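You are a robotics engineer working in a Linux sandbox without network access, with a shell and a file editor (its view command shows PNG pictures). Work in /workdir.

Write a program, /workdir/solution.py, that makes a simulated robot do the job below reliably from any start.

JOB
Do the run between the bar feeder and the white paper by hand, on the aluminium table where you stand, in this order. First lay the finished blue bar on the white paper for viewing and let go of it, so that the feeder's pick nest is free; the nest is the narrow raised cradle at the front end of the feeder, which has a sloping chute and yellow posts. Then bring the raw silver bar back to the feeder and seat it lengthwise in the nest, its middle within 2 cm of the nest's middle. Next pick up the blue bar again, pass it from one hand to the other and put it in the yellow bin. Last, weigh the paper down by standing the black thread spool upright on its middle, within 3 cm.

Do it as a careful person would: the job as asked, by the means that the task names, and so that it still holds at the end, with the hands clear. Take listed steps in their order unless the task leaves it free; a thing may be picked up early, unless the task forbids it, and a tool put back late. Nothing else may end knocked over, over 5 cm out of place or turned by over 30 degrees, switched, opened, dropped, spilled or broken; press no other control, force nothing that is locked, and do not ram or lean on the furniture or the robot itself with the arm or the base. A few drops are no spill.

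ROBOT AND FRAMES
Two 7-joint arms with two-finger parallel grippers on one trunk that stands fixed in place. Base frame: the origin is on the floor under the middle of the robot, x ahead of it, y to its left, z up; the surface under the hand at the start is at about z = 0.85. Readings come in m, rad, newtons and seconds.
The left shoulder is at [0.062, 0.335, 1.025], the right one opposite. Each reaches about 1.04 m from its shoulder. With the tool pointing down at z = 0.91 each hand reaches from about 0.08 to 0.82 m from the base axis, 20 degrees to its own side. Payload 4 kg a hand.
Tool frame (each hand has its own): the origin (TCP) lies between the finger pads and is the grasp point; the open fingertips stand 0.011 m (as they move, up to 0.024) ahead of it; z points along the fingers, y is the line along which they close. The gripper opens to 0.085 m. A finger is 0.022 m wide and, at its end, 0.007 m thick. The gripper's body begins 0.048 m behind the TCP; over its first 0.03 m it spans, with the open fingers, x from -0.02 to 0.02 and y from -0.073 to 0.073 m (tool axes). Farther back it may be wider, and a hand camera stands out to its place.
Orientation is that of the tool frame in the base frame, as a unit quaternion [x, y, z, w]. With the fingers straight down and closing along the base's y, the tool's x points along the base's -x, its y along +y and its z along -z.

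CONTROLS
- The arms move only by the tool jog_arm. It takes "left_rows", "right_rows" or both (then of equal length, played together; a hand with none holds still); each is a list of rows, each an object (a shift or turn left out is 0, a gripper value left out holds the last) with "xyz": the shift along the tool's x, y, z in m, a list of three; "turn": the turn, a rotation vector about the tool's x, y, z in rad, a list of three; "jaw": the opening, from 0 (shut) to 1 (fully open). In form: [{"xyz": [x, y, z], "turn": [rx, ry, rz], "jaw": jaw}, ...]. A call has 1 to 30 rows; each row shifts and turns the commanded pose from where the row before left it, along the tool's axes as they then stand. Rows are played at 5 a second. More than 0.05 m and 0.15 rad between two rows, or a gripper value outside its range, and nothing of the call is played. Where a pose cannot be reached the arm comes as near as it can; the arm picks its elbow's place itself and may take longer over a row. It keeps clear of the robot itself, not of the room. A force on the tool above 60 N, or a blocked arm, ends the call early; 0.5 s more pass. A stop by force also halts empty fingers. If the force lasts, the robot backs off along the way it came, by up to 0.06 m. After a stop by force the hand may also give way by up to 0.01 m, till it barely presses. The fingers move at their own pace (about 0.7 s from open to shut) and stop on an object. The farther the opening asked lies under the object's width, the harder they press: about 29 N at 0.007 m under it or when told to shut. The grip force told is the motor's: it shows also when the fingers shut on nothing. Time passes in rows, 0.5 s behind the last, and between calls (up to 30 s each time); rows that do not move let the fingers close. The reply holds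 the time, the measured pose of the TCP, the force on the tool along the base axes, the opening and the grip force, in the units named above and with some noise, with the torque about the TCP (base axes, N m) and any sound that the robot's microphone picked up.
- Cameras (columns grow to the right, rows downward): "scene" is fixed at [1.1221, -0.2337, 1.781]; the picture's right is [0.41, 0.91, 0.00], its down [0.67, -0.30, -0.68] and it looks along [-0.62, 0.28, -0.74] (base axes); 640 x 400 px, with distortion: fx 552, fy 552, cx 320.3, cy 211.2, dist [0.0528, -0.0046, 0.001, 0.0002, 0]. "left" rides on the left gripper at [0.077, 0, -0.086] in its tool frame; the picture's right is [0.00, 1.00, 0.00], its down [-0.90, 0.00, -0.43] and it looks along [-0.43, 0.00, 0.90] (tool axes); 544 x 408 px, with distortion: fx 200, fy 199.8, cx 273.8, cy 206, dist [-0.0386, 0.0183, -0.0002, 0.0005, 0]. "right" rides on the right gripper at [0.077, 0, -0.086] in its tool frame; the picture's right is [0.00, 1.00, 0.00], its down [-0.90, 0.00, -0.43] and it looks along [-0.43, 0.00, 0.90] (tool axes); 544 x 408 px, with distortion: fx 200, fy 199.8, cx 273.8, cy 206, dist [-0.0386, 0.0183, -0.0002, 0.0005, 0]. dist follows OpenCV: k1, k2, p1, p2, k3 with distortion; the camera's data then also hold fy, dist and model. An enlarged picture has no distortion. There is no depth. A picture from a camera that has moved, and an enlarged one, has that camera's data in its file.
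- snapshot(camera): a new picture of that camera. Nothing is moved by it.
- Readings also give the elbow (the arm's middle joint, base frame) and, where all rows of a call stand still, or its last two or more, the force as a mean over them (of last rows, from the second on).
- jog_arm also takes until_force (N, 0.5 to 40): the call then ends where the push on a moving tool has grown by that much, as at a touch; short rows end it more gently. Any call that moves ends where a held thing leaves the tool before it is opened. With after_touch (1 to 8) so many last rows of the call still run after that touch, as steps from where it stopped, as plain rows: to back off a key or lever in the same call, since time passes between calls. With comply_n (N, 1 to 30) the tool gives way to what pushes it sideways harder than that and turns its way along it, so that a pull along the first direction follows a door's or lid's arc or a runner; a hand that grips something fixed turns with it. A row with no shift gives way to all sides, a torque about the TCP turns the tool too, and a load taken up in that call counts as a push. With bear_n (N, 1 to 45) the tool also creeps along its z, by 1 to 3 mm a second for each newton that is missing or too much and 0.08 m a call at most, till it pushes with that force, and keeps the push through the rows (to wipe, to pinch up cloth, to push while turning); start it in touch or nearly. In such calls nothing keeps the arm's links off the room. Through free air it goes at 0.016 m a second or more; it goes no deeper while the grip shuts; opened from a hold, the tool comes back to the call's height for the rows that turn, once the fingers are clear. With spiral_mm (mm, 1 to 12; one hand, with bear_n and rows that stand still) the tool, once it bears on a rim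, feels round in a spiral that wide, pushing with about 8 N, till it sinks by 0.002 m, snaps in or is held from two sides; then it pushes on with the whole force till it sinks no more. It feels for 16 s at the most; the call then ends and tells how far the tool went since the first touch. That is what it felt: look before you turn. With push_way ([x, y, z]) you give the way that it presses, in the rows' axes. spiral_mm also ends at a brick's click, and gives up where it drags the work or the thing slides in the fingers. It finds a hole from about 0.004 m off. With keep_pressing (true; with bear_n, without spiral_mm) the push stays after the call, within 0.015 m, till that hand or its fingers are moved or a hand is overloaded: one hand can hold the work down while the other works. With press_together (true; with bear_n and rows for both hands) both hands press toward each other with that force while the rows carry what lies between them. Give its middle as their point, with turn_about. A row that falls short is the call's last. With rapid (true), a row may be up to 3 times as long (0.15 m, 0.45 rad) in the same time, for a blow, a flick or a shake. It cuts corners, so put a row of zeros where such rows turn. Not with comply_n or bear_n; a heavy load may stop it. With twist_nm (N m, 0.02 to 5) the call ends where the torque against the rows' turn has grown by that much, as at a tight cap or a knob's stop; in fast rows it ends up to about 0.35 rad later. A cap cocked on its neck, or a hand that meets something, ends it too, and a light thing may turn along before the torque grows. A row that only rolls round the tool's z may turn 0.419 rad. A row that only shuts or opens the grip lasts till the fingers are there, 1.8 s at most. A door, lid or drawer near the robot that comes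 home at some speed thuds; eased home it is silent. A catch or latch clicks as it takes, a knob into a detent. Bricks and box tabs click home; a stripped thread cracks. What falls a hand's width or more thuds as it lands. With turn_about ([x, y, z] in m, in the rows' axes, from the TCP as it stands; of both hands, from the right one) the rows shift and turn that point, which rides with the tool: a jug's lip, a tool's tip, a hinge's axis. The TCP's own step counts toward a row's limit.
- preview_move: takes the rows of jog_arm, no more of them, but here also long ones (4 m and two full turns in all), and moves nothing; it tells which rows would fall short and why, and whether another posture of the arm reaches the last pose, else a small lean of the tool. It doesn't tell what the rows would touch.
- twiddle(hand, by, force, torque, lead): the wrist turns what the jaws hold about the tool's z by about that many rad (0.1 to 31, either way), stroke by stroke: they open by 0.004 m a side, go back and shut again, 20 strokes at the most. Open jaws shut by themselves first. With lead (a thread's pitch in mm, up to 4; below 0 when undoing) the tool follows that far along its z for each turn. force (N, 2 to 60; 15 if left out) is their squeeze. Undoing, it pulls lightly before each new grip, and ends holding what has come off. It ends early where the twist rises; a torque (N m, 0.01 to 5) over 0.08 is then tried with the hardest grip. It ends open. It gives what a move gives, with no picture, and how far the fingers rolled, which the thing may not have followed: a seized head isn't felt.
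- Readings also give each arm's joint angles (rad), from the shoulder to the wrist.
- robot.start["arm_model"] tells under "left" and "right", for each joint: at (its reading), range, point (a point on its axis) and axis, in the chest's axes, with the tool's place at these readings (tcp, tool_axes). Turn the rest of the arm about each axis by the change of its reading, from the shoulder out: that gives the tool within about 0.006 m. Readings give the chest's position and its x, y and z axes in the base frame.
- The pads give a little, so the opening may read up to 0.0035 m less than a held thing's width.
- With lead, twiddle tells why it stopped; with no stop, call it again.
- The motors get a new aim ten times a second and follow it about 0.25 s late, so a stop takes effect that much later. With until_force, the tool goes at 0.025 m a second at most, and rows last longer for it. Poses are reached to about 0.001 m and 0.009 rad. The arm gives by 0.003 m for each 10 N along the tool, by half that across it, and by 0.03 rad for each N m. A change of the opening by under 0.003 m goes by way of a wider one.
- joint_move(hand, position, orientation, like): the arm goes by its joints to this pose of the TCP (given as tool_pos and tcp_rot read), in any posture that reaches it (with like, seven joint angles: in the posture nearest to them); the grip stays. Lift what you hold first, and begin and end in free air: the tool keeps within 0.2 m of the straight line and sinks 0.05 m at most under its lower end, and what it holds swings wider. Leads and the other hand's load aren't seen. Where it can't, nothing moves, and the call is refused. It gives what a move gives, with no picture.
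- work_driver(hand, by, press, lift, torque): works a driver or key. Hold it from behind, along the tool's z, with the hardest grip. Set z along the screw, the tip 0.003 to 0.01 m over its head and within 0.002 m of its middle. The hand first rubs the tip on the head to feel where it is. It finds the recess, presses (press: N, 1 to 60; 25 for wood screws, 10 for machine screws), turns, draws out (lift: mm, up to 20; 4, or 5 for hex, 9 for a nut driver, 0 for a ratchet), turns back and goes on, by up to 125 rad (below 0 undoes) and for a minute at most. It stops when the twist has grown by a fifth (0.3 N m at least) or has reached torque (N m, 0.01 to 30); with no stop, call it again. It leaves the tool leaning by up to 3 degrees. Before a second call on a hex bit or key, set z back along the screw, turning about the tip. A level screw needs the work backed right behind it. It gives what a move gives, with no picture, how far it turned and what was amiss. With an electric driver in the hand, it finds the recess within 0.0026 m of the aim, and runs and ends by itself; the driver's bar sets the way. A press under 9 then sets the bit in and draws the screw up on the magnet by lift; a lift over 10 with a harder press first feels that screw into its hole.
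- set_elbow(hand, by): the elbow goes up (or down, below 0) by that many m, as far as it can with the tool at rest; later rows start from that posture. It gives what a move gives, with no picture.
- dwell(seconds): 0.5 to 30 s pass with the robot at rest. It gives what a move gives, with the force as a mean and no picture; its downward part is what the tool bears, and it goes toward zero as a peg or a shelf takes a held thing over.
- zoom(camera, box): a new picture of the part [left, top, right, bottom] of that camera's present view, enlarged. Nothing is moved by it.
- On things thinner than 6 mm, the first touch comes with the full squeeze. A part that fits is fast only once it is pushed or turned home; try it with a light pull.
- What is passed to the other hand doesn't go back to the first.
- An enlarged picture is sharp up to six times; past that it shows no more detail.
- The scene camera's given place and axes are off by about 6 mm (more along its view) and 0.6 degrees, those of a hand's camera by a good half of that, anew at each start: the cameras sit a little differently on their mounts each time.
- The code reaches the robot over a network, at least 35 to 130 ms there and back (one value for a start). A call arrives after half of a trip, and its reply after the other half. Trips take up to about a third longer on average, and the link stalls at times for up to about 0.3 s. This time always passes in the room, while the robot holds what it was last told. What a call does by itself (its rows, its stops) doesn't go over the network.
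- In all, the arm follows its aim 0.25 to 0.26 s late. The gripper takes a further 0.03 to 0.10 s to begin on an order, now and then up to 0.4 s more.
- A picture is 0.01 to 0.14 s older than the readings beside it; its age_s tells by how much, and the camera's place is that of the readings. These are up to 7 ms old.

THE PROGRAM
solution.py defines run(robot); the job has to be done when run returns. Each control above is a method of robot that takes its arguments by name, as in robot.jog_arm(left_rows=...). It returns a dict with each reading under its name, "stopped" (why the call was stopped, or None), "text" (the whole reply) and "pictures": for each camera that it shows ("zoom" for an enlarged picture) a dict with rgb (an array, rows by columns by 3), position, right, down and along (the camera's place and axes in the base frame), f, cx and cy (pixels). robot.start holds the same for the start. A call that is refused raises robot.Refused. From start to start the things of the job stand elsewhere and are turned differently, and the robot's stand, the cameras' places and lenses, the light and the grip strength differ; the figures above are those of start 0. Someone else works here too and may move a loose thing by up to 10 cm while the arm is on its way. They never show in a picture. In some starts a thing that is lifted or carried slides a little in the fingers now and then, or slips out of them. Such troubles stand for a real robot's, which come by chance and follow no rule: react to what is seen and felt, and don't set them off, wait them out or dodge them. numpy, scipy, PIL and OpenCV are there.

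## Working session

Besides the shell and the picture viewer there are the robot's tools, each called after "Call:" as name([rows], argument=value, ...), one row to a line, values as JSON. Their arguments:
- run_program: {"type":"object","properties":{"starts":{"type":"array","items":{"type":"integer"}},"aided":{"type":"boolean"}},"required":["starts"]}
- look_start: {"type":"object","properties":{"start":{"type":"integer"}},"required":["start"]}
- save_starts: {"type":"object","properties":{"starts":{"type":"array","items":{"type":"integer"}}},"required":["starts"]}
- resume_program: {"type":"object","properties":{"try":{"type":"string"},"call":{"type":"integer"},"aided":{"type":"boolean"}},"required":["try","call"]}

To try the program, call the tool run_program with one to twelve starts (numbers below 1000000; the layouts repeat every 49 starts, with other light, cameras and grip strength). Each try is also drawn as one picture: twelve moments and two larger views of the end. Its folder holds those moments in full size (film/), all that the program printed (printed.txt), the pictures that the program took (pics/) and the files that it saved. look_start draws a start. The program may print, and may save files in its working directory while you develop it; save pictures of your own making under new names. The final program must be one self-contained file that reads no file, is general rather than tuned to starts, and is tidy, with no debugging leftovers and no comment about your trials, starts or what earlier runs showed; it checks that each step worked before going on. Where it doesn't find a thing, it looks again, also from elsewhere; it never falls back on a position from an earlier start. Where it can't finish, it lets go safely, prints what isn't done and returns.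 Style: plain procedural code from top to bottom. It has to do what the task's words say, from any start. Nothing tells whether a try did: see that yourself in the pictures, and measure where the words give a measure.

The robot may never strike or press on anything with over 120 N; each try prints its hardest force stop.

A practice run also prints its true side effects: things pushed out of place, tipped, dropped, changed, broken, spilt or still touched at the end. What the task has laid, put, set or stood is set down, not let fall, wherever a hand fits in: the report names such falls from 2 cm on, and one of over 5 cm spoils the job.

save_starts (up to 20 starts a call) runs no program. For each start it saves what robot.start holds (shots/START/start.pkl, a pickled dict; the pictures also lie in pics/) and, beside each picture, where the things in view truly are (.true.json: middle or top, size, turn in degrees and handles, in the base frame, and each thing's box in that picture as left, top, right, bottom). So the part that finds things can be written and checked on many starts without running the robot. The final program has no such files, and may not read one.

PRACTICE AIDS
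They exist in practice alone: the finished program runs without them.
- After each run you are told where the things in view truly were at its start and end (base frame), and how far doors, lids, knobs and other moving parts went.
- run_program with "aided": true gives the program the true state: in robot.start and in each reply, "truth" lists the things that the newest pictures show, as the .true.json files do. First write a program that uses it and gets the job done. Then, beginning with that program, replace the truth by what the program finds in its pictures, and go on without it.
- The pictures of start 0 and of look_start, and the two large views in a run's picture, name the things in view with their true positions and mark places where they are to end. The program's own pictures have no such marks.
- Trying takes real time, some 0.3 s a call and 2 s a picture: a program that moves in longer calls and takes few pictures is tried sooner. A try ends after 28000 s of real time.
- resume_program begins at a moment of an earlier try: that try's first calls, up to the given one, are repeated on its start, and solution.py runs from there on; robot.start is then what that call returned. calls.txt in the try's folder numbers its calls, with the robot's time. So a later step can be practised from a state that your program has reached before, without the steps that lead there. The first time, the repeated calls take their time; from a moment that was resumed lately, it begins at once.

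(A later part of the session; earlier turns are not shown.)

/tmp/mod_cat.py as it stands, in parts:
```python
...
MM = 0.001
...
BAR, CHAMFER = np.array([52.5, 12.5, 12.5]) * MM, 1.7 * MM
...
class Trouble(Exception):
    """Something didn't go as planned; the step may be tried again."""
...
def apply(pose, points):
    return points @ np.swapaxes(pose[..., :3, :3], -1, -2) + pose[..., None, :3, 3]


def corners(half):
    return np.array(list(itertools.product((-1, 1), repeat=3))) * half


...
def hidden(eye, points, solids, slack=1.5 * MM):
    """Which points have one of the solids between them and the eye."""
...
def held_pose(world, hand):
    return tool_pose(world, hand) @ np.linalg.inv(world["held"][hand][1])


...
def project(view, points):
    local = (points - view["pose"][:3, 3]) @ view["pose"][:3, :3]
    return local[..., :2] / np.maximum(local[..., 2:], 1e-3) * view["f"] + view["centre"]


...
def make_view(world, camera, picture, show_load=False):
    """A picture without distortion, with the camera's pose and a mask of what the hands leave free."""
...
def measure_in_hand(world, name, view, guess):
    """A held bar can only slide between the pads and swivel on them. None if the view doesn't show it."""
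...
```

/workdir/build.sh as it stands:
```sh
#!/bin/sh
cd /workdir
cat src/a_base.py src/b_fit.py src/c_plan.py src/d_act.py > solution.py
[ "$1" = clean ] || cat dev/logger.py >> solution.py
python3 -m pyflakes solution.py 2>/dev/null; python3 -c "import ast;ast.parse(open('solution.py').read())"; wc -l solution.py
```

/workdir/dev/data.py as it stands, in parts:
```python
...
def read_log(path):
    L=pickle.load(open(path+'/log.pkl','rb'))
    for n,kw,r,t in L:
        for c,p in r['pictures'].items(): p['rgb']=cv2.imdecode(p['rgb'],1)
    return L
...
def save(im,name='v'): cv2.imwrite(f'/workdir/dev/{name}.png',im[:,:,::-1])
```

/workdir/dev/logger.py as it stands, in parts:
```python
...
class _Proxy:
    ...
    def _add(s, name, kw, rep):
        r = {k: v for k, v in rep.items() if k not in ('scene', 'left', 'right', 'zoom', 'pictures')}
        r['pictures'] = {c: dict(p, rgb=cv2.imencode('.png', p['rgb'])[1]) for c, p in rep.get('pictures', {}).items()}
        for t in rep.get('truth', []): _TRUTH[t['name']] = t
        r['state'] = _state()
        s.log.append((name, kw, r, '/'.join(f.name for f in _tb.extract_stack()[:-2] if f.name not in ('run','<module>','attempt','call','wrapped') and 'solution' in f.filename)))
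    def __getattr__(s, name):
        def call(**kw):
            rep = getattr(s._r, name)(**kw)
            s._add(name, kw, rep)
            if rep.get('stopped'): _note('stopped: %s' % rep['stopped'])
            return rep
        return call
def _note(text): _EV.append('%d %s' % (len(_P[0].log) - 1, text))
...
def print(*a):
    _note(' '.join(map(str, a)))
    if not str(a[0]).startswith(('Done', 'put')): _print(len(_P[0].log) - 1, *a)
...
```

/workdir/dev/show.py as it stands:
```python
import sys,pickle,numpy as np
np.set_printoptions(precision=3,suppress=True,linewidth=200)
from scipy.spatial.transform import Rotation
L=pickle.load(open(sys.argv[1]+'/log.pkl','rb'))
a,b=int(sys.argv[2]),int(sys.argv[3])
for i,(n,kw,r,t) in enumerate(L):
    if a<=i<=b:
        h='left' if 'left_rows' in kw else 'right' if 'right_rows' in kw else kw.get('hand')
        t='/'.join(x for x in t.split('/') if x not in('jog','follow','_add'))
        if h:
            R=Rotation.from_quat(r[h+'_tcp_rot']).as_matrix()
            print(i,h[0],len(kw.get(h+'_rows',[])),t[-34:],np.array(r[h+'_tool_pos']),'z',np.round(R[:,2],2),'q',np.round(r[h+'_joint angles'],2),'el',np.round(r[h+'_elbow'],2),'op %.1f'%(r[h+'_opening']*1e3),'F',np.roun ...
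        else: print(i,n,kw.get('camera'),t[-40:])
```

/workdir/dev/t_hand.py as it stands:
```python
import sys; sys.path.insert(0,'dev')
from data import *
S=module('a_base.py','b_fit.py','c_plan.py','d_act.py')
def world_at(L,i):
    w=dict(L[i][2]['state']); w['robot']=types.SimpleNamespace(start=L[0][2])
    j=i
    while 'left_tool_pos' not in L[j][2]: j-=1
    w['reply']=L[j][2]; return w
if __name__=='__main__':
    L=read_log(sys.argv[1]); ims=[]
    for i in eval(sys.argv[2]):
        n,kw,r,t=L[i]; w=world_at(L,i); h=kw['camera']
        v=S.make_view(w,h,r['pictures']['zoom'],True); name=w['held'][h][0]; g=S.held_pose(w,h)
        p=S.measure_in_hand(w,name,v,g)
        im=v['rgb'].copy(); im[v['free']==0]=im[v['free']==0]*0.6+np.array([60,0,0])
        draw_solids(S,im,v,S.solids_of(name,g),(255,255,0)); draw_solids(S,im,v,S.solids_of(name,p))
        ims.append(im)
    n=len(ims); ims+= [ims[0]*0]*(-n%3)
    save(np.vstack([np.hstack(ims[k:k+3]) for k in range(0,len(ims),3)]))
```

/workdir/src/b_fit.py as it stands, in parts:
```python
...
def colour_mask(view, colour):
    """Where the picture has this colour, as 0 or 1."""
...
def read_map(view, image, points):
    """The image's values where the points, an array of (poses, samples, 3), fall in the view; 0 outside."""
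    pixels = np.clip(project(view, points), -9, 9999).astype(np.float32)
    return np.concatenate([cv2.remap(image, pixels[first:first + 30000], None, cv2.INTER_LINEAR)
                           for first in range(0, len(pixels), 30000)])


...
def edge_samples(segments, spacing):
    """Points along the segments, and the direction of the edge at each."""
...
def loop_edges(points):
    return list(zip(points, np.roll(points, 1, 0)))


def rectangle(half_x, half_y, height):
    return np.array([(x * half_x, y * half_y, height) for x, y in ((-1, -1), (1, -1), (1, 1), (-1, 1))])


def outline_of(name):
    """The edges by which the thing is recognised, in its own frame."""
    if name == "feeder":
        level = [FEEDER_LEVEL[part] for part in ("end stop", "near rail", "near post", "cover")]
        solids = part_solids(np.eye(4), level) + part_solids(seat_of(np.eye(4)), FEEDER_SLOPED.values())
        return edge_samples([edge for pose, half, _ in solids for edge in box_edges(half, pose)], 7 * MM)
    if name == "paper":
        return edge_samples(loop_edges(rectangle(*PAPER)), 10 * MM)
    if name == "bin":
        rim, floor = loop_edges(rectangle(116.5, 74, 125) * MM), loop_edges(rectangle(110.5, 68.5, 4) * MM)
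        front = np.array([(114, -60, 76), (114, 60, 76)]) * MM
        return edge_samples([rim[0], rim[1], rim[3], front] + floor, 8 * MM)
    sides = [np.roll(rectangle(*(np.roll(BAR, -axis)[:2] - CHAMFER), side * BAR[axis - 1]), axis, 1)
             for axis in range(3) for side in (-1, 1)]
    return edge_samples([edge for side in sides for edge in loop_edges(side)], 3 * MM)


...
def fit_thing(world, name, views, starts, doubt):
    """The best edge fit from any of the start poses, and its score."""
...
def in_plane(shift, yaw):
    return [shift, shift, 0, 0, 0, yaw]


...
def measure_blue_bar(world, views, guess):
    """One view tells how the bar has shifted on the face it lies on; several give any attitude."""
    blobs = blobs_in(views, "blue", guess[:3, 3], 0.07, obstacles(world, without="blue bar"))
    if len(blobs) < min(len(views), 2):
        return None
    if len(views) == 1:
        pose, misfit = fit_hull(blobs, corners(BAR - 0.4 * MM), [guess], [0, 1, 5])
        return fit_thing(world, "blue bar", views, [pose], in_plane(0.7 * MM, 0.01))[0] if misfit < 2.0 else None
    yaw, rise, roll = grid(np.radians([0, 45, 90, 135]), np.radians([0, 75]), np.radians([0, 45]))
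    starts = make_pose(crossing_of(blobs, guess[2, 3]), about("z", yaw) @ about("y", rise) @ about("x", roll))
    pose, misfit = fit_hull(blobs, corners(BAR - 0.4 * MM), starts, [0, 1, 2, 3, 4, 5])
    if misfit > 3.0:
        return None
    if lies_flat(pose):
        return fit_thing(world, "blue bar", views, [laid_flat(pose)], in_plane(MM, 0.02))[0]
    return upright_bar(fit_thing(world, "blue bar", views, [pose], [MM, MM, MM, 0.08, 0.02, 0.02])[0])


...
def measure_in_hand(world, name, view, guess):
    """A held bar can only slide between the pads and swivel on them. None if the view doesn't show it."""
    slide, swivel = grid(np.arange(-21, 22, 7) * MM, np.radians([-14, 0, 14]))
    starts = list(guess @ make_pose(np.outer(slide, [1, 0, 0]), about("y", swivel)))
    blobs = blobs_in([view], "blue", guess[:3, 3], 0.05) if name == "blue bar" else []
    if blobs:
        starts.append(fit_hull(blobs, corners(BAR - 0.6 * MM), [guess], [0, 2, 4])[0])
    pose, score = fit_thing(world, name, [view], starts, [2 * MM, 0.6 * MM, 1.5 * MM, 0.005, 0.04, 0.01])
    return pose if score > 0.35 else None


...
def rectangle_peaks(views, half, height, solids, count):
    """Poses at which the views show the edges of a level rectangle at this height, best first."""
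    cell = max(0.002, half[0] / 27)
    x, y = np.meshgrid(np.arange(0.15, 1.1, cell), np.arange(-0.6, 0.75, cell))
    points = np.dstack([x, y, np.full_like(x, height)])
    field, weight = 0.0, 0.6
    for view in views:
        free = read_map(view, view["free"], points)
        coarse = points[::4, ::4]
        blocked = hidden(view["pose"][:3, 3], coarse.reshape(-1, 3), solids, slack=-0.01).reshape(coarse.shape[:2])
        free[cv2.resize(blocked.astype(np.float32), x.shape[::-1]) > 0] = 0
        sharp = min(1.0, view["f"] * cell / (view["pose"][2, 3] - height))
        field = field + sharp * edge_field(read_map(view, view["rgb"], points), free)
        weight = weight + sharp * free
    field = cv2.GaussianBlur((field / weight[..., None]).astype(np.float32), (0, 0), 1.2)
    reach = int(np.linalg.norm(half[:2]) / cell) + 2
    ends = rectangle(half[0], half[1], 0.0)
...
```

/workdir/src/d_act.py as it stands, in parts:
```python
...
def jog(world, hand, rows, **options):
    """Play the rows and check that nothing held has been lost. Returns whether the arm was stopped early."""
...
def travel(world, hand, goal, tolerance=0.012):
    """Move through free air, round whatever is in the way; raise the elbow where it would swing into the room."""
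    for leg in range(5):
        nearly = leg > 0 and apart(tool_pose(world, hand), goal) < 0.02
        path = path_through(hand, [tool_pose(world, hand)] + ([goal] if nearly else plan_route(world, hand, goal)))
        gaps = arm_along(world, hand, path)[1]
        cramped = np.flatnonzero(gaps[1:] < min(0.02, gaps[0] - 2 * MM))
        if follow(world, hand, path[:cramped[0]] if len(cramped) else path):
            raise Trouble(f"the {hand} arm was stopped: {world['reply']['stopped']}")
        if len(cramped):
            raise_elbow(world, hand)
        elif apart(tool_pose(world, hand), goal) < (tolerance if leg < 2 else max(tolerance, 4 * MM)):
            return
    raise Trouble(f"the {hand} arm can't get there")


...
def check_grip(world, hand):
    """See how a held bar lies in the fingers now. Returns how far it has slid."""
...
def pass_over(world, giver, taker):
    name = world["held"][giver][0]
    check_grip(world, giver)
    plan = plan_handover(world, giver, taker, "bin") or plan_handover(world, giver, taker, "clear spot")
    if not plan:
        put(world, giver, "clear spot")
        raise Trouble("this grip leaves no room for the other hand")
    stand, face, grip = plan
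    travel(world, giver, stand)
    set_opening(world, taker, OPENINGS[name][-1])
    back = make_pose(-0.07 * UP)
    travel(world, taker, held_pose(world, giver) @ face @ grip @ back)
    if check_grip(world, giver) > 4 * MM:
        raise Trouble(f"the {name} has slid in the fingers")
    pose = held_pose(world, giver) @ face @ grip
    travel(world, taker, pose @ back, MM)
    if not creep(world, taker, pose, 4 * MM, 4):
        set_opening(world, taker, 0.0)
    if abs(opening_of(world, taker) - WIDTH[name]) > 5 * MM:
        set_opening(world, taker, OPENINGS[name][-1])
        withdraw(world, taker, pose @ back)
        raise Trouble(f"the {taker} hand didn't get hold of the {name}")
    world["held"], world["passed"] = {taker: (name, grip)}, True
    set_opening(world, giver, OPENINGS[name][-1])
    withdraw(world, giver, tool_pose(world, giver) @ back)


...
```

```bash
cd /workdir; python3 - <<'EOF'
p='src/b_fit.py'; s=open(p).read()
s=s.replace('''    sides = [np.roll(rectangle(*(np.roll(BAR, -axis)[:2] - CHAMFER), side * BAR[axis - 1]), axis, 1)
             for axis in range(3) for side in (-1, 1)]
    return edge_samples([edge for side in sides for edge in loop_edges(side)], 3 * MM)
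''','''    return edge_samples([edge for side in BAR_SIDES for edge in loop_edges(side)], 3 * MM)
''')
s=s.replace('''def outline_of(name):''','''BAR_SIDES = [np.roll(rectangle(*(np.roll(BAR, -axis)[:2] - CHAMFER), side * BAR[axis - 1]), axis, 1)
             for axis in range(3) for side in (-1, 1)]
BAR_CORNERS = np.vstack(BAR_SIDES)


def outline_of(name):''')
s=s.replace("corners(BAR - 0.4 * MM)","BAR_CORNERS").replace("corners(BAR - 0.6 * MM)","BAR_CORNERS")
s=s.replace('''        return fit_thing(world, "blue bar", views, [pose], in_plane(0.7 * MM, 0.01))[0] if misfit < 2.0 else None
''','''        pose, score = fit_thing(world, "blue bar", views, [guess, pose], in_plane(MM, 0.015))
        return pose if misfit < 3.0 and score > 0.3 else None
''')
s=s.replace('''        free = read_map(view, view["free"], points)
        coarse''','''        coloured = cv2.dilate(colour_mask(view, "yellow") + colour_mask(view, "blue"), np.ones((5, 5)))
        free = read_map(view, view["free"] * (coloured == 0), points)
        coarse''')
open(p,'w').write(s)

p='src/d_act.py'; s=open(p).read()
s=s.replace('''    if check_grip(world, giver) > 4 * MM:
        raise Trouble(f"the {name} has slid in the fingers")''','''    if check_grip(world, giver) > 5 * MM:
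        raise Trouble(f"the {name} has slid in the fingers")''')
s=s.replace('''            raise Trouble(f"the {hand} arm was stopped: {world['reply']['stopped']}")''','''            reason = world["reply"]["stopped"]
            jog(world, hand, [])
            raise Trouble(f"the {hand} arm was stopped: {reason}")''')
open(p,'w').write(s)
p='dev/logger.py'; s=open(p).read()
s=s.replace("_note('stopped: %s' % rep['stopped'])","_note('STOP ' + rep['stopped'].replace('stopped in ', '').replace(': the force on the tool changed by as much as was asked', ' touch').split(';')[0])")
s=s.replace("            s._add(name, kw, rep)\n","            s._add(name, kw, rep)\n            if name == 'set_elbow': _note('set_elbow ' + rep['text'][:0] + str(rep[kw['hand'] + '_elbow']))\n")
open(p,'w').write(s)
EOF
cd dev; OMP_NUM_THREADS=1 python3 t_find.py 'blue bar,raw bar,paper' '[4,12,17,2]'; cd ..; ./build.sh
```

```text
4 | blu 3  > [ 1  0 -1] 0 0.66 [-3.  1.] [ 1  0 -1] -0 | pap 3 [2 2 0] 0 > [1 0 0] 0 0.79 | raw 3 [-1 -1  1] 0 > [0 0 1] 0 0.57 t=13
12 | blu 3  > [1 0 0] -0 0.68 [ 3. -1.] [1 0 0] -0 | pap 3 [-2  0  0] 0 > [1 0 0] 0 0.83 | raw 3 [-3  0  1] 0 > [0 0 1] 0 0.54 t=10
17 | blu 3  > [ 0  0 -1] -0 0.70 [ 0. 38.] [ 0  0 -1] -0 | pap 3 [0 2 0] 0 > [0 0 0] 0 0.88 | raw 3 [0 5 1] 0 > [0 0 1] 0 0.61 t=14
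2 | blu 3  > [ 1  0 -1] -0 0.72 [0. 0.] [ 1  0 -1] -0 | pap 3 [ 2 -1  0] 1 > [1 1 0] 0 0.78 | raw 3 [0 1 1] 5 > [0 0 1] -0 0.67 t=13
1554 solution.py
```

Call:
run_program(starts=[0,3,10,12,13,16,17,18,19,26,21,1], aided=true)

```text
start 0: the program ran to its end; ended at 123 s after 45 calls; force stops 0; side effects: finished bar is still touched; picture: runs/008_start0/film.png
truly, at the start (base frame, m): finished anodised bar middle [0.695, 0.107, 0.862], turned 70.0 degrees; sheet of paper middle [0.668, -0.098, 0.85]; raw aluminium bar middle [0.456, 0.093, 0.862], turned -90.0 degrees; bar feeder middle [0.968, 0.332, 0.981], turned -90.0 degrees; done bin top [0.423, -0.296, 0.854], turned -148.0 degrees; thread spool middle [0.56, 0.417, 0.895], turned -42.0 degrees; part-used thread spool middle [0.33, 0.18, 0.895], turned -90.0 degrees; yellow parts bin middle [0.423, -0.296, 0.912], turned -148.0 degrees
truly, at the end (base frame, m): finished anodised bar middle [0.423, 0.318, 1.161], turned 90.0 degrees; sheet of paper middle [0.668, -0.098, 0.85]; raw aluminium bar middle [0.456, 0.093, 0.862], turned -90.0 degrees; bar feeder middle [0.968, 0.332, 0.981], turned -90.0 degrees; done bin top [0.423, -0.296, 0.854], turned -148.0 degrees; thread spool middle [0.56, 0.417, 0.895], turned -42.0 degrees; yellow parts bin middle [0.423, -0.296, 0.912], turned -148.0 degrees; part-used thread spool middle [0.33, 0.18, 0.895], turned -90.0 degrees
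truly, parts that move: feeder ram slides from 0 (shut) to 124 (open) mm: 0 at the start, 0 to 0 on the way, 0 at the end
43 Trouble: the blue bar can't be brought to the paper.
43 Trouble: the blue bar can't be brought to the paper.
43 Trouble: the blue bar can't be brought to the paper.
43 Trouble: the blue bar can't be brought to the paper.
43 Trouble: the blue bar can't be brought to the paper.
43 Trouble: the blue bar can't be brought to the paper.
43 Trouble: the blue bar can't be brought to the paper.
45 Not done: lay the blue bar on the paper.
45 Not done: seat the raw bar in the nest.
45 Not done: pass the blue bar to the other hand and put it in the bin.
45 Not done: stand the black spool on the paper.
real 404 s, calls 46, robot time 123

start 3: the program ran to its end; ended at 381 s after 157 calls; force stops 0; side effects: none; picture: runs/008_start3/film.png
truly, at the start (base frame, m): finished anodised bar middle [0.859, 0.141, 0.862], turned 77.0 degrees; sheet of paper middle [0.818, -0.148, 0.85]; raw aluminium bar middle [0.619, 0.085, 0.862], turned -90.0 degrees; bar feeder middle [1.118, 0.282, 0.981], turned -90.0 degrees; done bin top [0.862, -0.489, 0.854], turned 168.0 degrees; thread spool middle [0.589, 0.397, 0.895], turned 10.0 degrees; part-used thread spool middle [0.57, 0.162, 0.895], turned -90.0 degrees
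truly, at the end (base frame, m): finished anodised bar middle [0.869, -0.492, 0.866], turned 18.0 degrees; sheet of paper middle [0.818, -0.148, 0.85]; raw aluminium bar middle [0.915, 0.187, 0.926], turned -90.0 degrees; bar feeder middle [1.118, 0.282, 0.981], turned -90.0 degrees; done bin top [0.862, -0.489, 0.854], turned 168.0 degrees; thread spool middle [0.823, -0.147, 0.895], turned -111.0 degrees; part-used thread spool middle [0.57, 0.162, 0.895], turned -90.0 degrees; main switch middle [0.37, 0.33, 0.748], turned to 90.0 degrees (shut 0.0, open 90.0)
truly, parts that move: feeder ram slides from 0 (shut) to 124 (open) mm: 0 at the start, 0 to 0 on the way, 0 at the end; main switch turns from 0 (shut) to 90 (open) degrees: 90 at the start, 90 to 90 on the way, 90 at the end
real 808 s, calls 158, robot time 381

start 10: the program ran to its end; ended at 446 s after 178 calls; force stops 0; side effects: none; picture: runs/008_start10/film.png
truly, at the start (base frame, m): finished anodised bar middle [0.955, 0.134, 0.862], turned -95.0 degrees; sheet of paper middle [0.818, -0.148, 0.85]; raw aluminium bar middle [0.64, 0.04, 0.862], turned -90.0 degrees; bar feeder middle [1.118, 0.282, 0.981], turned -90.0 degrees; done bin top [0.581, -0.222, 0.854], turned 83.0 degrees; thread spool middle [0.738, 0.339, 0.895], turned 126.0 degrees; part-used thread spool middle [0.488, 0.13, 0.895], turned -90.0 degrees; yellow parts bin middle [0.581, -0.222, 0.912], turned 83.0 degrees
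truly, at the end (base frame, m): finished anodised bar middle [0.579, -0.221, 0.866], turned -127.0 degrees; sheet of paper middle [0.818, -0.148, 0.85]; raw aluminium bar middle [0.916, 0.187, 0.926], turned -90.0 degrees; bar feeder middle [1.118, 0.282, 0.981], turned -90.0 degrees; done bin top [0.581, -0.222, 0.854], turned 83.0 degrees; thread spool middle [0.82, -0.146, 0.895], turned 9.0 degrees; yellow parts bin middle [0.581, -0.222, 0.912], turned 83.0 degrees; part-used thread spool middle [0.488, 0.13, 0.895], turned -90.0 degrees; main switch middle [0.37, 0.33, 0.748], turned to 90.0 degrees (shut 0.0, open 90.0)
truly, parts that move: feeder ram slides from 0 (shut) to 124 (open) mm: 0 at the start, 0 to 0 on the way, 0 at the end; main switch turns from 0 (shut) to 90 (open) degrees: 90 at the start, 90 to 90 on the way, 90 at the end
90 Trouble: the blue bar slipped out of the left hand.
92 Trouble: the left arm was stopped: stopped in row 1 (left hand): the held thing left the tool; the commanded pose is now the measured one.
real 949 s, calls 179, robot time 446

start 12: the program ran to its end; ended at 345 s after 124 calls; force stops 0; side effects: none; picture: runs/008_start12/film.png
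truly, at the start (base frame, m): finished anodised bar middle [0.777, 0.294, 0.935], turned -175.0 degrees; sheet of paper middle [0.668, -0.048, 0.85]; raw aluminium bar middle [0.381, 0.1, 0.862], turned -90.0 degrees; bar feeder middle [0.968, 0.382, 0.981], turned -90.0 degrees; done bin top [0.482, -0.387, 0.854], turned -5.0 degrees; thread spool middle [0.419, 0.551, 0.895], turned -27.0 degrees; part-used thread spool middle [0.342, 0.23, 0.895], turned -90.0 degrees
truly, at the end (base frame, m): finished anodised bar middle [0.496, -0.392, 0.866], turned -171.0 degrees; sheet of paper middle [0.669, -0.048, 0.85]; raw aluminium bar middle [0.768, 0.287, 0.926], turned -90.0 degrees; bar feeder middle [0.968, 0.382, 0.981], turned -90.0 degrees; done bin top [0.481, -0.391, 0.854], turned -5.0 degrees; thread spool middle [0.668, -0.047, 0.896], turned -137.0 degrees; yellow parts bin middle [0.481, -0.391, 0.912], turned -5.0 degrees; part-used thread spool middle [0.342, 0.23, 0.895], turned -90.0 degrees
truly, parts that move: feeder ram slides from 0 (shut) to 124 (open) mm: 0 at the start, 0 to 0 on the way, 0 at the end
real 765 s, calls 125, robot time 345

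start 13: the program ran to its end; ended at 138 s after 47 calls; force stops 0; side effects: finished bar is still touched; picture: runs/008_start13/film.png
truly, at the start (base frame, m): finished anodised bar middle [0.765, 0.169, 0.884], turned 0.0 degrees; sheet of paper middle [0.668, -0.098, 0.85]; raw aluminium bar middle [0.393, 0.015, 0.862], turned -90.0 degrees; bar feeder middle [0.968, 0.332, 0.981], turned -90.0 degrees; done bin top [0.421, -0.529, 0.854], turned 110.0 degrees; thread spool middle [0.487, 0.461, 0.895], turned 27.0 degrees; part-used thread spool middle [0.391, 0.18, 0.895], turned -90.0 degrees
truly, at the end (base frame, m): finished anodised bar middle [0.406, 0.317, 1.173], turned 90.0 degrees; sheet of paper middle [0.668, -0.098, 0.85]; raw aluminium bar middle [0.393, 0.015, 0.862], turned -90.0 degrees; bar feeder middle [0.968, 0.332, 0.981], turned -90.0 degrees; done bin top [0.421, -0.529, 0.854], turned 110.0 degrees; thread spool middle [0.487, 0.461, 0.895], turned 27.0 degrees; part-used thread spool middle [0.391, 0.18, 0.895], turned -90.0 degrees; yellow parts bin middle [0.421, -0.529, 0.912], turned 110.0 degrees
truly, parts that move: feeder ram slides from 0 (shut) to 124 (open) mm: 0 at the start, 0 to 0 on the way, 0 at the end
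45 Trouble: the blue bar can't be brought to the paper.
45 Trouble: the blue bar can't be brought to the paper.
45 Trouble: the blue bar can't be brought to the paper.
45 Trouble: the blue bar can't be brought to the paper.
45 Trouble: the blue bar can't be brought to the paper.
45 Trouble: the blue bar can't be brought to the paper.
45 Trouble: the blue bar can't be brought to the paper.
47 Not done: lay the blue bar on the paper.
47 Not done: seat the raw bar in the nest.
47 Not done: pass the blue bar to the other hand and put it in the bin.
47 Not done: stand the black spool on the paper.
real 409 s, calls 48, robot time 138

start 16: the program ran to its end; ended at 176 s after 89 calls; force stops 0; side effects: none; picture: runs/008_start16/film.png
truly, at the start (base frame, m): finished anodised bar middle [0.784, 0.306, 0.904], turned 178.0 degrees; sheet of paper middle [0.668, -0.098, 0.85]; raw aluminium bar middle [0.366, 0.065, 0.862], turned -90.0 degrees; bar feeder middle [0.968, 0.332, 0.981], turned -90.0 degrees; done bin top [0.703, -0.416, 0.854], turned -14.0 degrees; thread spool middle [0.442, 0.334, 0.895], turned 122.0 degrees; part-used thread spool middle [0.375, 0.18, 0.895], turned -90.0 degrees
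truly, at the end (base frame, m): finished anodised bar middle [0.784, 0.306, 0.904], turned 178.0 degrees; sheet of paper middle [0.668, -0.098, 0.85]; raw aluminium bar middle [0.366, 0.065, 0.862], turned -90.0 degrees; bar feeder middle [0.968, 0.332, 0.981], turned -90.0 degrees; done bin top [0.703, -0.416, 0.854], turned -14.0 degrees; thread spool middle [0.442, 0.334, 0.895], turned 122.0 degrees; part-used thread spool middle [0.375, 0.18, 0.895], turned -90.0 degrees; yellow parts bin middle [0.703, -0.416, 0.912], turned -14.0 degrees
truly, parts that move: feeder ram slides from 0 (shut) to 124 (open) mm: 0 at the start, 0 to 0 on the way, 0 at the end
33 Trouble: the blue bar has been moved.
42 Trouble: the blue bar has been moved.
51 Trouble: the blue bar has been moved.
60 Trouble: the blue bar has been moved.
69 Trouble: the blue bar has been moved.
78 Trouble: the blue bar has been moved.
87 Trouble: the blue bar has been moved.
89 Not done: lay the blue bar on the paper.
89 Not done: seat the raw bar in the nest.
89 Not done: pass the blue bar to the other hand and put it in the bin.
89 Not done: stand the black spool on the paper.
real 439 s, calls 90, robot time 176

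start 17: the program ran to its end; ended at 469 s after 176 calls; force stops 0; side effects: none; picture: runs/008_start17/film.png
truly, at the start (base frame, m): finished anodised bar middle [0.811, 0.237, 0.926], turned -90.0 degrees; sheet of paper middle [0.718, -0.098, 0.85]; raw aluminium bar middle [0.554, 0.195, 0.862], turned -90.0 degrees; bar feeder middle [1.018, 0.332, 0.981], turned -90.0 degrees; done bin top [0.477, -0.317, 0.854], turned 26.0 degrees; thread spool middle [0.522, 0.485, 0.895], turned 157.0 degrees; part-used thread spool middle [0.445, 0.18, 0.895], turned -90.0 degrees; yellow parts bin middle [0.477, -0.317, 0.912], turned 26.0 degrees
truly, at the end (base frame, m): finished anodised bar middle [0.481, -0.314, 0.866], turned -83.0 degrees; sheet of paper middle [0.717, -0.097, 0.85]; raw aluminium bar middle [0.819, 0.237, 0.926], turned -90.0 degrees; bar feeder middle [1.018, 0.332, 0.981], turned -90.0 degrees; done bin top [0.477, -0.317, 0.854], turned 26.0 degrees; thread spool middle [0.719, -0.099, 0.895], turned 58.0 degrees; yellow parts bin middle [0.477, -0.317, 0.912], turned 26.0 degrees; part-used thread spool middle [0.445, 0.18, 0.895], turned -90.0 degrees
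truly, parts that move: feeder ram slides from 0 (shut) to 124 (open) mm: 0 at the start, 0 to 0 on the way, 0 at the end; main switch turns from 0 (shut) to 90 (open) degrees: 90 at the start, 90 to 90 on the way, 90 at the end
64 Trouble: the raw bar slipped out of the left hand.
128 Trouble: the blue bar doesn't come to rest at the bin.
real 1025 s, calls 177, robot time 469

start 18: the program ran to its end; ended at 351 s after 130 calls; force stops 0; side effects: none; picture: runs/008_start18/film.png
truly, at the start (base frame, m): finished anodised bar middle [0.761, 0.237, 0.926], turned -90.0 degrees; sheet of paper middle [0.668, -0.098, 0.85]; raw aluminium bar middle [0.486, 0.031, 0.862], turned -90.0 degrees; bar feeder middle [0.968, 0.332, 0.981], turned -90.0 degrees; done bin top [0.63, -0.44, 0.854], turned 67.0 degrees; thread spool middle [0.656, 0.22, 0.895], turned -84.0 degrees; part-used thread spool middle [0.392, 0.18, 0.895], turned -90.0 degrees
truly, at the end (base frame, m): finished anodised bar middle [0.622, -0.459, 0.866], turned 40.0 degrees; sheet of paper middle [0.659, -0.089, 0.85]; raw aluminium bar middle [0.77, 0.237, 0.926], turned -90.0 degrees; bar feeder middle [0.968, 0.332, 0.981], turned -90.0 degrees; done bin top [0.63, -0.44, 0.854], turned 67.0 degrees; thread spool middle [0.659, -0.077, 0.895], turned -177.0 degrees; part-used thread spool middle [0.392, 0.18, 0.895], turned -90.0 degrees; yellow parts bin middle [0.63, -0.44, 0.912], turned 67.0 degrees
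truly, parts that move: feeder ram slides from 0 (shut) to 124 (open) mm: 0 at the start, 0 to 0 on the way, 0 at the end; main switch turns from 0 (shut) to 90 (open) degrees: 90 at the start, 90 to 90 on the way, 90 at the end
38 Trouble: the left hand met something on its way out.
real 767 s, calls 131, robot time 351

start 19: the program ran to its end; ended at 435 s after 170 calls; force stops 0; side effects: none; picture: runs/008_start19/film.png
truly, at the start (base frame, m): finished anodised bar middle [0.832, 0.277, 0.934], turned -96.0 degrees; sheet of paper middle [0.668, -0.048, 0.85]; raw aluminium bar middle [0.548, 0.175, 0.862], turned -90.0 degrees; bar feeder middle [0.968, 0.382, 0.981], turned -90.0 degrees; done bin top [0.625, -0.431, 0.854], turned 34.0 degrees; thread spool middle [0.598, 0.415, 0.895], turned -77.0 degrees; part-used thread spool middle [0.372, 0.23, 0.895], turned -90.0 degrees
truly, at the end (base frame, m): finished anodised bar middle [0.637, -0.42, 0.866], turned -130.0 degrees; sheet of paper middle [0.669, -0.048, 0.85]; raw aluminium bar middle [0.769, 0.287, 0.926], turned -90.0 degrees; bar feeder middle [0.968, 0.382, 0.981], turned -90.0 degrees; done bin top [0.625, -0.431, 0.854], turned 34.0 degrees; thread spool middle [0.667, -0.047, 0.895], turned -136.0 degrees; part-used thread spool middle [0.372, 0.23, 0.895], turned -90.0 degrees; yellow parts bin middle [0.625, -0.431, 0.912], turned 34.0 degrees
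truly, parts that move: feeder ram slides from 0 (shut) to 124 (open) mm: 0 at the start, 0 to 0 on the way, 0 at the end; main switch turns from 0 (shut) to 90 (open) degrees: 90 at the start, 90 to 90 on the way, 90 at the end
real 939 s, calls 171, robot time 434

start 26: the program ran to its end; ended at 463 s after 170 calls; force stops 0; side effects: none; picture: runs/008_start26/film.png
truly, at the start (base frame, m): finished anodised bar middle [0.815, 0.181, 0.862], turned 79.0 degrees; sheet of paper middle [0.668, -0.098, 0.85]; raw aluminium bar middle [0.629, 0.076, 0.862], turned -90.0 degrees; bar feeder middle [0.968, 0.332, 0.981], turned -90.0 degrees; done bin top [0.417, -0.475, 0.854], turned -139.0 degrees; thread spool middle [0.416, 0.387, 0.895], turned -153.0 degrees; part-used thread spool middle [0.373, 0.18, 0.895], turned -90.0 degrees
truly, at the end (base frame, m): finished anodised bar middle [0.407, -0.483, 0.866], turned -180.0 degrees; sheet of paper middle [0.665, -0.097, 0.85]; raw aluminium bar middle [0.767, 0.237, 0.926], turned -90.0 degrees; bar feeder middle [0.968, 0.332, 0.981], turned -90.0 degrees; done bin top [0.417, -0.475, 0.854], turned -139.0 degrees; thread spool middle [0.665, -0.098, 0.895], turned 53.0 degrees; part-used thread spool middle [0.373, 0.18, 0.895], turned -90.0 degrees; yellow parts bin middle [0.417, -0.475, 0.912], turned -139.0 degrees
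truly, parts that move: feeder ram slides from 0 (shut) to 124 (open) mm: 0 at the start, 0 to 0 on the way, 0 at the end; main switch turns from 0 (shut) to 90 (open) degrees: 90 at the start, 90 to 90 on the way, 90 at the end
82 Trouble: the blue bar slipped out of the left hand.
102 Trouble: the blue bar has slid in the fingers.
114 Trouble: the blue bar slipped out of the right hand.
real 1012 s, calls 171, robot time 463

start 21: the program ran to its end; ended at 102 s after 45 calls; force stops 0; side effects: finished bar is still touched; picture: runs/008_start21/film.png
truly, at the start (base frame, m): finished anodised bar middle [0.791, 0.116, 0.862], turned -64.0 degrees; sheet of paper middle [0.668, -0.148, 0.85]; raw aluminium bar middle [0.497, 0.055, 0.862], turned -90.0 degrees; bar feeder middle [0.968, 0.282, 0.981], turned -90.0 degrees; done bin top [0.421, -0.315, 0.854], turned 21.0 degrees; thread spool middle [0.408, 0.227, 0.895], turned 30.0 degrees; part-used thread spool middle [0.346, 0.13, 0.895], turned -90.0 degrees; yellow parts bin middle [0.421, -0.315, 0.912], turned 21.0 degrees
truly, at the end (base frame, m): finished anodised bar middle [0.423, 0.318, 1.165], turned -90.0 degrees; sheet of paper middle [0.668, -0.148, 0.85]; raw aluminium bar middle [0.497, 0.055, 0.862], turned -90.0 degrees; bar feeder middle [0.968, 0.282, 0.981], turned -90.0 degrees; done bin top [0.421, -0.315, 0.854], turned 21.0 degrees; thread spool middle [0.408, 0.227, 0.895], turned 30.0 degrees; yellow parts bin middle [0.421, -0.315, 0.912], turned 21.0 degrees; part-used thread spool middle [0.346, 0.13, 0.895], turned -90.0 degrees
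truly, parts that move: feeder ram slides from 0 (shut) to 124 (open) mm: 0 at the start, 0 to 0 on the way, 0 at the end
43 Trouble: the blue bar can't be brought to the paper.
43 Trouble: the blue bar can't be brought to the paper.
43 Trouble: the blue bar can't be brought to the paper.
43 Trouble: the blue bar can't be brought to the paper.
43 Trouble: the blue bar can't be brought to the paper.
43 Trouble: the blue bar can't be brought to the paper.
43 Trouble: the blue bar can't be brought to the paper.
45 Not done: lay the blue bar on the paper.
45 Not done: seat the raw bar in the nest.
45 Not done: pass the blue bar to the other hand and put it in the bin.
45 Not done: stand the black spool on the paper.
real 266 s, calls 46, robot time 102

start 1: the program ran to its end; ended at 196 s after 73 calls; force stops 0; side effects: none; picture: runs/008_start1/film.png
truly, at the start (base frame, m): finished anodised bar middle [0.86, 0.033, 0.862], turned 115.0 degrees; sheet of paper middle [0.818, -0.148, 0.85]; raw aluminium bar middle [0.579, 0.006, 0.862], turned -90.0 degrees; bar feeder middle [1.118, 0.282, 0.981], turned -90.0 degrees; done bin top [0.579, -0.519, 0.854], turned -96.0 degrees; thread spool middle [0.589, 0.393, 0.895], turned -69.0 degrees; part-used thread spool middle [0.539, 0.13, 0.895], turned -90.0 degrees
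truly, at the end (base frame, m): finished anodised bar middle [0.816, -0.15, 0.863], turned 90.0 degrees; sheet of paper middle [0.818, -0.148, 0.85]; raw aluminium bar middle [0.579, 0.006, 0.862], turned -90.0 degrees; bar feeder middle [1.118, 0.282, 0.981], turned -90.0 degrees; done bin top [0.579, -0.519, 0.854], turned -96.0 degrees; thread spool middle [0.589, 0.393, 0.895], turned -69.0 degrees; part-used thread spool middle [0.539, 0.13, 0.895], turned -90.0 degrees; yellow parts bin middle [0.579, -0.519, 0.912], turned -96.0 degrees; main switch middle [0.37, 0.33, 0.748], turned to 90.0 degrees (shut 0.0, open 90.0)
truly, parts that move: feeder ram slides from 0 (shut) to 124 (open) mm: 0 at the start, 0 to 0 on the way, 0 at the end; main switch turns from 0 (shut) to 90 (open) degrees: 90 at the start, 90 to 90 on the way, 90 at the end
59 Trouble: there is no safe grip on the raw bar.
61 Trouble: there is no safe grip on the raw bar.
63 Trouble: there is no safe grip on the raw bar.
65 Trouble: there is no safe grip on the raw bar.
67 Trouble: there is no safe grip on the raw bar.
69 Trouble: there is no safe grip on the raw bar.
71 Trouble: there is no safe grip on the raw bar.
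73 Not done: seat the raw bar in the nest.
73 Not done: pass the blue bar to the other hand and put it in the bin.
73 Not done: stand the black spool on the paper.
real 503 s, calls 74, robot time 196
```

```bash
cd /workdir; for s in 0 21 13 16 1; do echo "== $s"; grep -v "mount\|Not done" runs/008_start$s/events.txt | uniq | sed -n '3,14p' | cut -c1-130; done; python3 dev/show.py runs/008_start0 38 43
```

```text
== 0
24 Done: find the things on the table.
30 measure blue bar x3 err [1 0 0] sc 0.62
30 pick blue bar for paper: p-15 a0.0 h3.0 op 52 in [0. 0. 1.] out [0. 0. 1.]
33 measure blue bar x1 err [1 0 0] sc 0.71
40 measure paper x1 err [ 0 -1  0] sc 0.83
43 in hand blue bar err [-1  1  3] sc 0.70 moved [-1.4  2.1] 5.2 deg
43 Trouble: the blue bar can't be brought to the paper.
== 21
24 Done: find the things on the table.
30 measure blue bar x3 err [-1  0  0] sc 0.56
30 pick blue bar for paper: p-22 a0.0 h3.6 op 52 in [0. 0. 1.] out [0. 0. 1.]
33 measure blue bar x1 err [0 0 0] sc 0.74
41 measure paper x1 err [-1  1  0] sc 0.78
43 in hand blue bar err [0 1 5] sc 0.79 moved [-1.2  5.8] 6.4 deg
43 Trouble: the blue bar can't be brought to the paper.
== 13
24 Done: find the things on the table.
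30 measure blue bar x3 err [0 0 0] sc 0.66
30 pick blue bar for paper: p-53 a16.0 h4.7 op 52 in [-0.3 -0.3  0.9] out [-0.  -0.4  0.9]
34 measure blue bar x1 err [ 1  0 -1] sc 0.75
42 measure paper x1 err [-1  0  0] sc 0.81
45 in hand blue bar err [1 1 4] sc 0.71 moved [-0.5  4.6] 8.0 deg
45 Trouble: the blue bar can't be brought to the paper.
== 16
24 Done: find the things on the table.
30 measure blue bar x3 err [-1  0 -1] sc 0.60
30 pick blue bar for paper: p30 a24.0 h4.1 op 52 in [0. 0. 1.] out [-0.4  0.   0.9]
33 measure blue bar x1 None sc 0.59
33 Trouble: the blue bar has been moved.
39 measure blue bar x3 err [-1  0 -1] sc 0.62
39 pick blue bar for paper: p30 a24.0 h4.1 op 52 in [0. 0. 1.] out [-0.4  0.   0.9]
42 measure blue bar x1 None sc 0.58
42 Trouble: the blue bar has been moved.
48 measure blue bar x3 err [-1  0 -1] sc 0.63
48 pick blue bar for paper: p30 a24.0 h4.1 op 52 in [0. 0. 1.] out [-0.4  0.   0.9]
51 measure blue bar x1 None sc 0.62
== 1
24 Done: find the things on the table.
30 measure blue bar x3 err [0 0 0] sc 0.65
30 pick blue bar for paper: p-53 a0.0 h4.7 op 52 in [0. 0. 1.] out [0. 0. 1.]
33 measure blue bar x1 err [0 1 0] sc 0.73
40 measure paper x1 err [-1 -2  0] sc 0.81
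42 in hand blue bar err [ 2  1 -1] sc 0.80 moved [ 1.4 -0.3] 1.8 deg
46 STOP row 25 (left hand) touch
46 put blue bar paper True 1.1 [-0.4, 0.1, 0.9]
49 measure blue bar x1 err [ 1  0 -1] sc 0.81
51 measure paper x1 err [-1 -1  0] sc 0.77
51 Done: lay the blue bar on the paper.
53 measure raw bar x1 None sc 0.16
38 l 11 on_paper/bring/pick/withdraw/creep [0.692 0.107 0.924] z [ 0.24 -0.09 -0.97] q [ 0.3   0.77 -0.08  1.13  0.06  0.97 -0.03] el [0.34 0.25 1.33] op 24.6 F [ 0.  0. -2.] 
39 l 9 r_on_paper/bring/put/locate/travel [ 0.563 -0.025  1.111] z [ 0.07 -0.16 -0.98] q [ 0.53  0.68 -0.1   0.7  -0.02  1.62 -0.34] el [0.29 0.2  1.35] op 24.6 F [-1.  0. -2.] 
40 zoom left bar_on_paper/bring/put/locate/close_view
41 l 10 blue_bar_on_paper/bring/put/travel [ 0.668 -0.094  0.924] z [ 0.13 -0.22 -0.97] q [ 0.49  1.02 -0.23  0.65  0.09  1.25  0.44] el [0.38 0.16 1.25] op 24.6 F [ 0.  0. -1.] 
42 l 2 blue_bar_on_paper/bring/put/travel [ 0.665 -0.096  0.924] z [ 0.12 -0.22 -0.97] q [ 0.5   1.03 -0.23  0.62  0.09  1.27  0.45] el [0.38 0.17 1.24] op 24.6 F [ 0.  0. -2.] 
43 zoom left on_paper/bring/put/check_grip/close_view
```

```bash
cd /workdir; cat > dev/t_inhand.py <<'EOF'
import sys; sys.path.insert(0,'/workdir/dev')
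from t_hand import *
np.set_printoptions(suppress=True,linewidth=200,precision=1)
key={'blue bar':'finished anodised bar','raw bar':'raw aluminium bar','black spool':'thread spool'}
ims=[]
for path in sys.argv[2:]:
    L=read_log(path);o=path[-7:]
    for i,(n,kw,r,t) in enumerate(L):
        if 'check_grip' in t and n=='zoom':
            w=world_at(L,i);h=kw['camera'];name,g=w['held'][h]
            T=[x for x in r['truth'] if x['name']==key[name]]
            if not T: continue
            G=S.held_pose(w,h);c=np.array(T[0]['centre']);v=S.make_view(w,h,r['pictures']['zoom'],True)
            p=S.measure_in_hand(w,name,v,G)
            f=lambda x:'%.0f,%.0f'%tuple(((x-G[:3,3])@G[:3,:3])[[0,2]]*1e3)
            o+=' | %d true %s t%s fit %s'%(i,f(c),T[0].get('tilt'),'None' if p is None else f(p[:3,3])+' %.0fd'%np.degrees((np.linalg.inv(G)@p)[0,2]))
            if sys.argv[1]=='v' and p is not None:
                P=S.apply(p,S.outline_of(name)[0]);P=P[~S.hidden(v['pose'][:3,3],P,[(p,S.BAR-.0007,0.)])]
                im=cv2.resize(v['rgb'],None,fx=2,fy=2,interpolation=cv2.INTER_CUBIC)
                fr=cv2.resize(v['free'],None,fx=2,fy=2);im[fr==0]=im[fr==0]*0.7+np.array([50,0,0])
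                for u in S.project(v,P)*2+.5: cv2.circle(im,tuple(np.rint(u).astype(int)),1,(255,0,0),-1)
                ims.append(im[:,380:720])
    print(o,flush=True)
if ims: save(np.hstack(ims[:5]))
EOF
OMP_NUM_THREADS=1 python3 dev/t_inhand.py v runs/008_start{0,21,13}
```

```text
_start0 | 43 true -0,-1 t0 fit -1,2 5d
start21 | 43 true -0,1 t0 fit -1,6 6d
start13 | 45 true -2,0 t0 fit -1,5 8d
```

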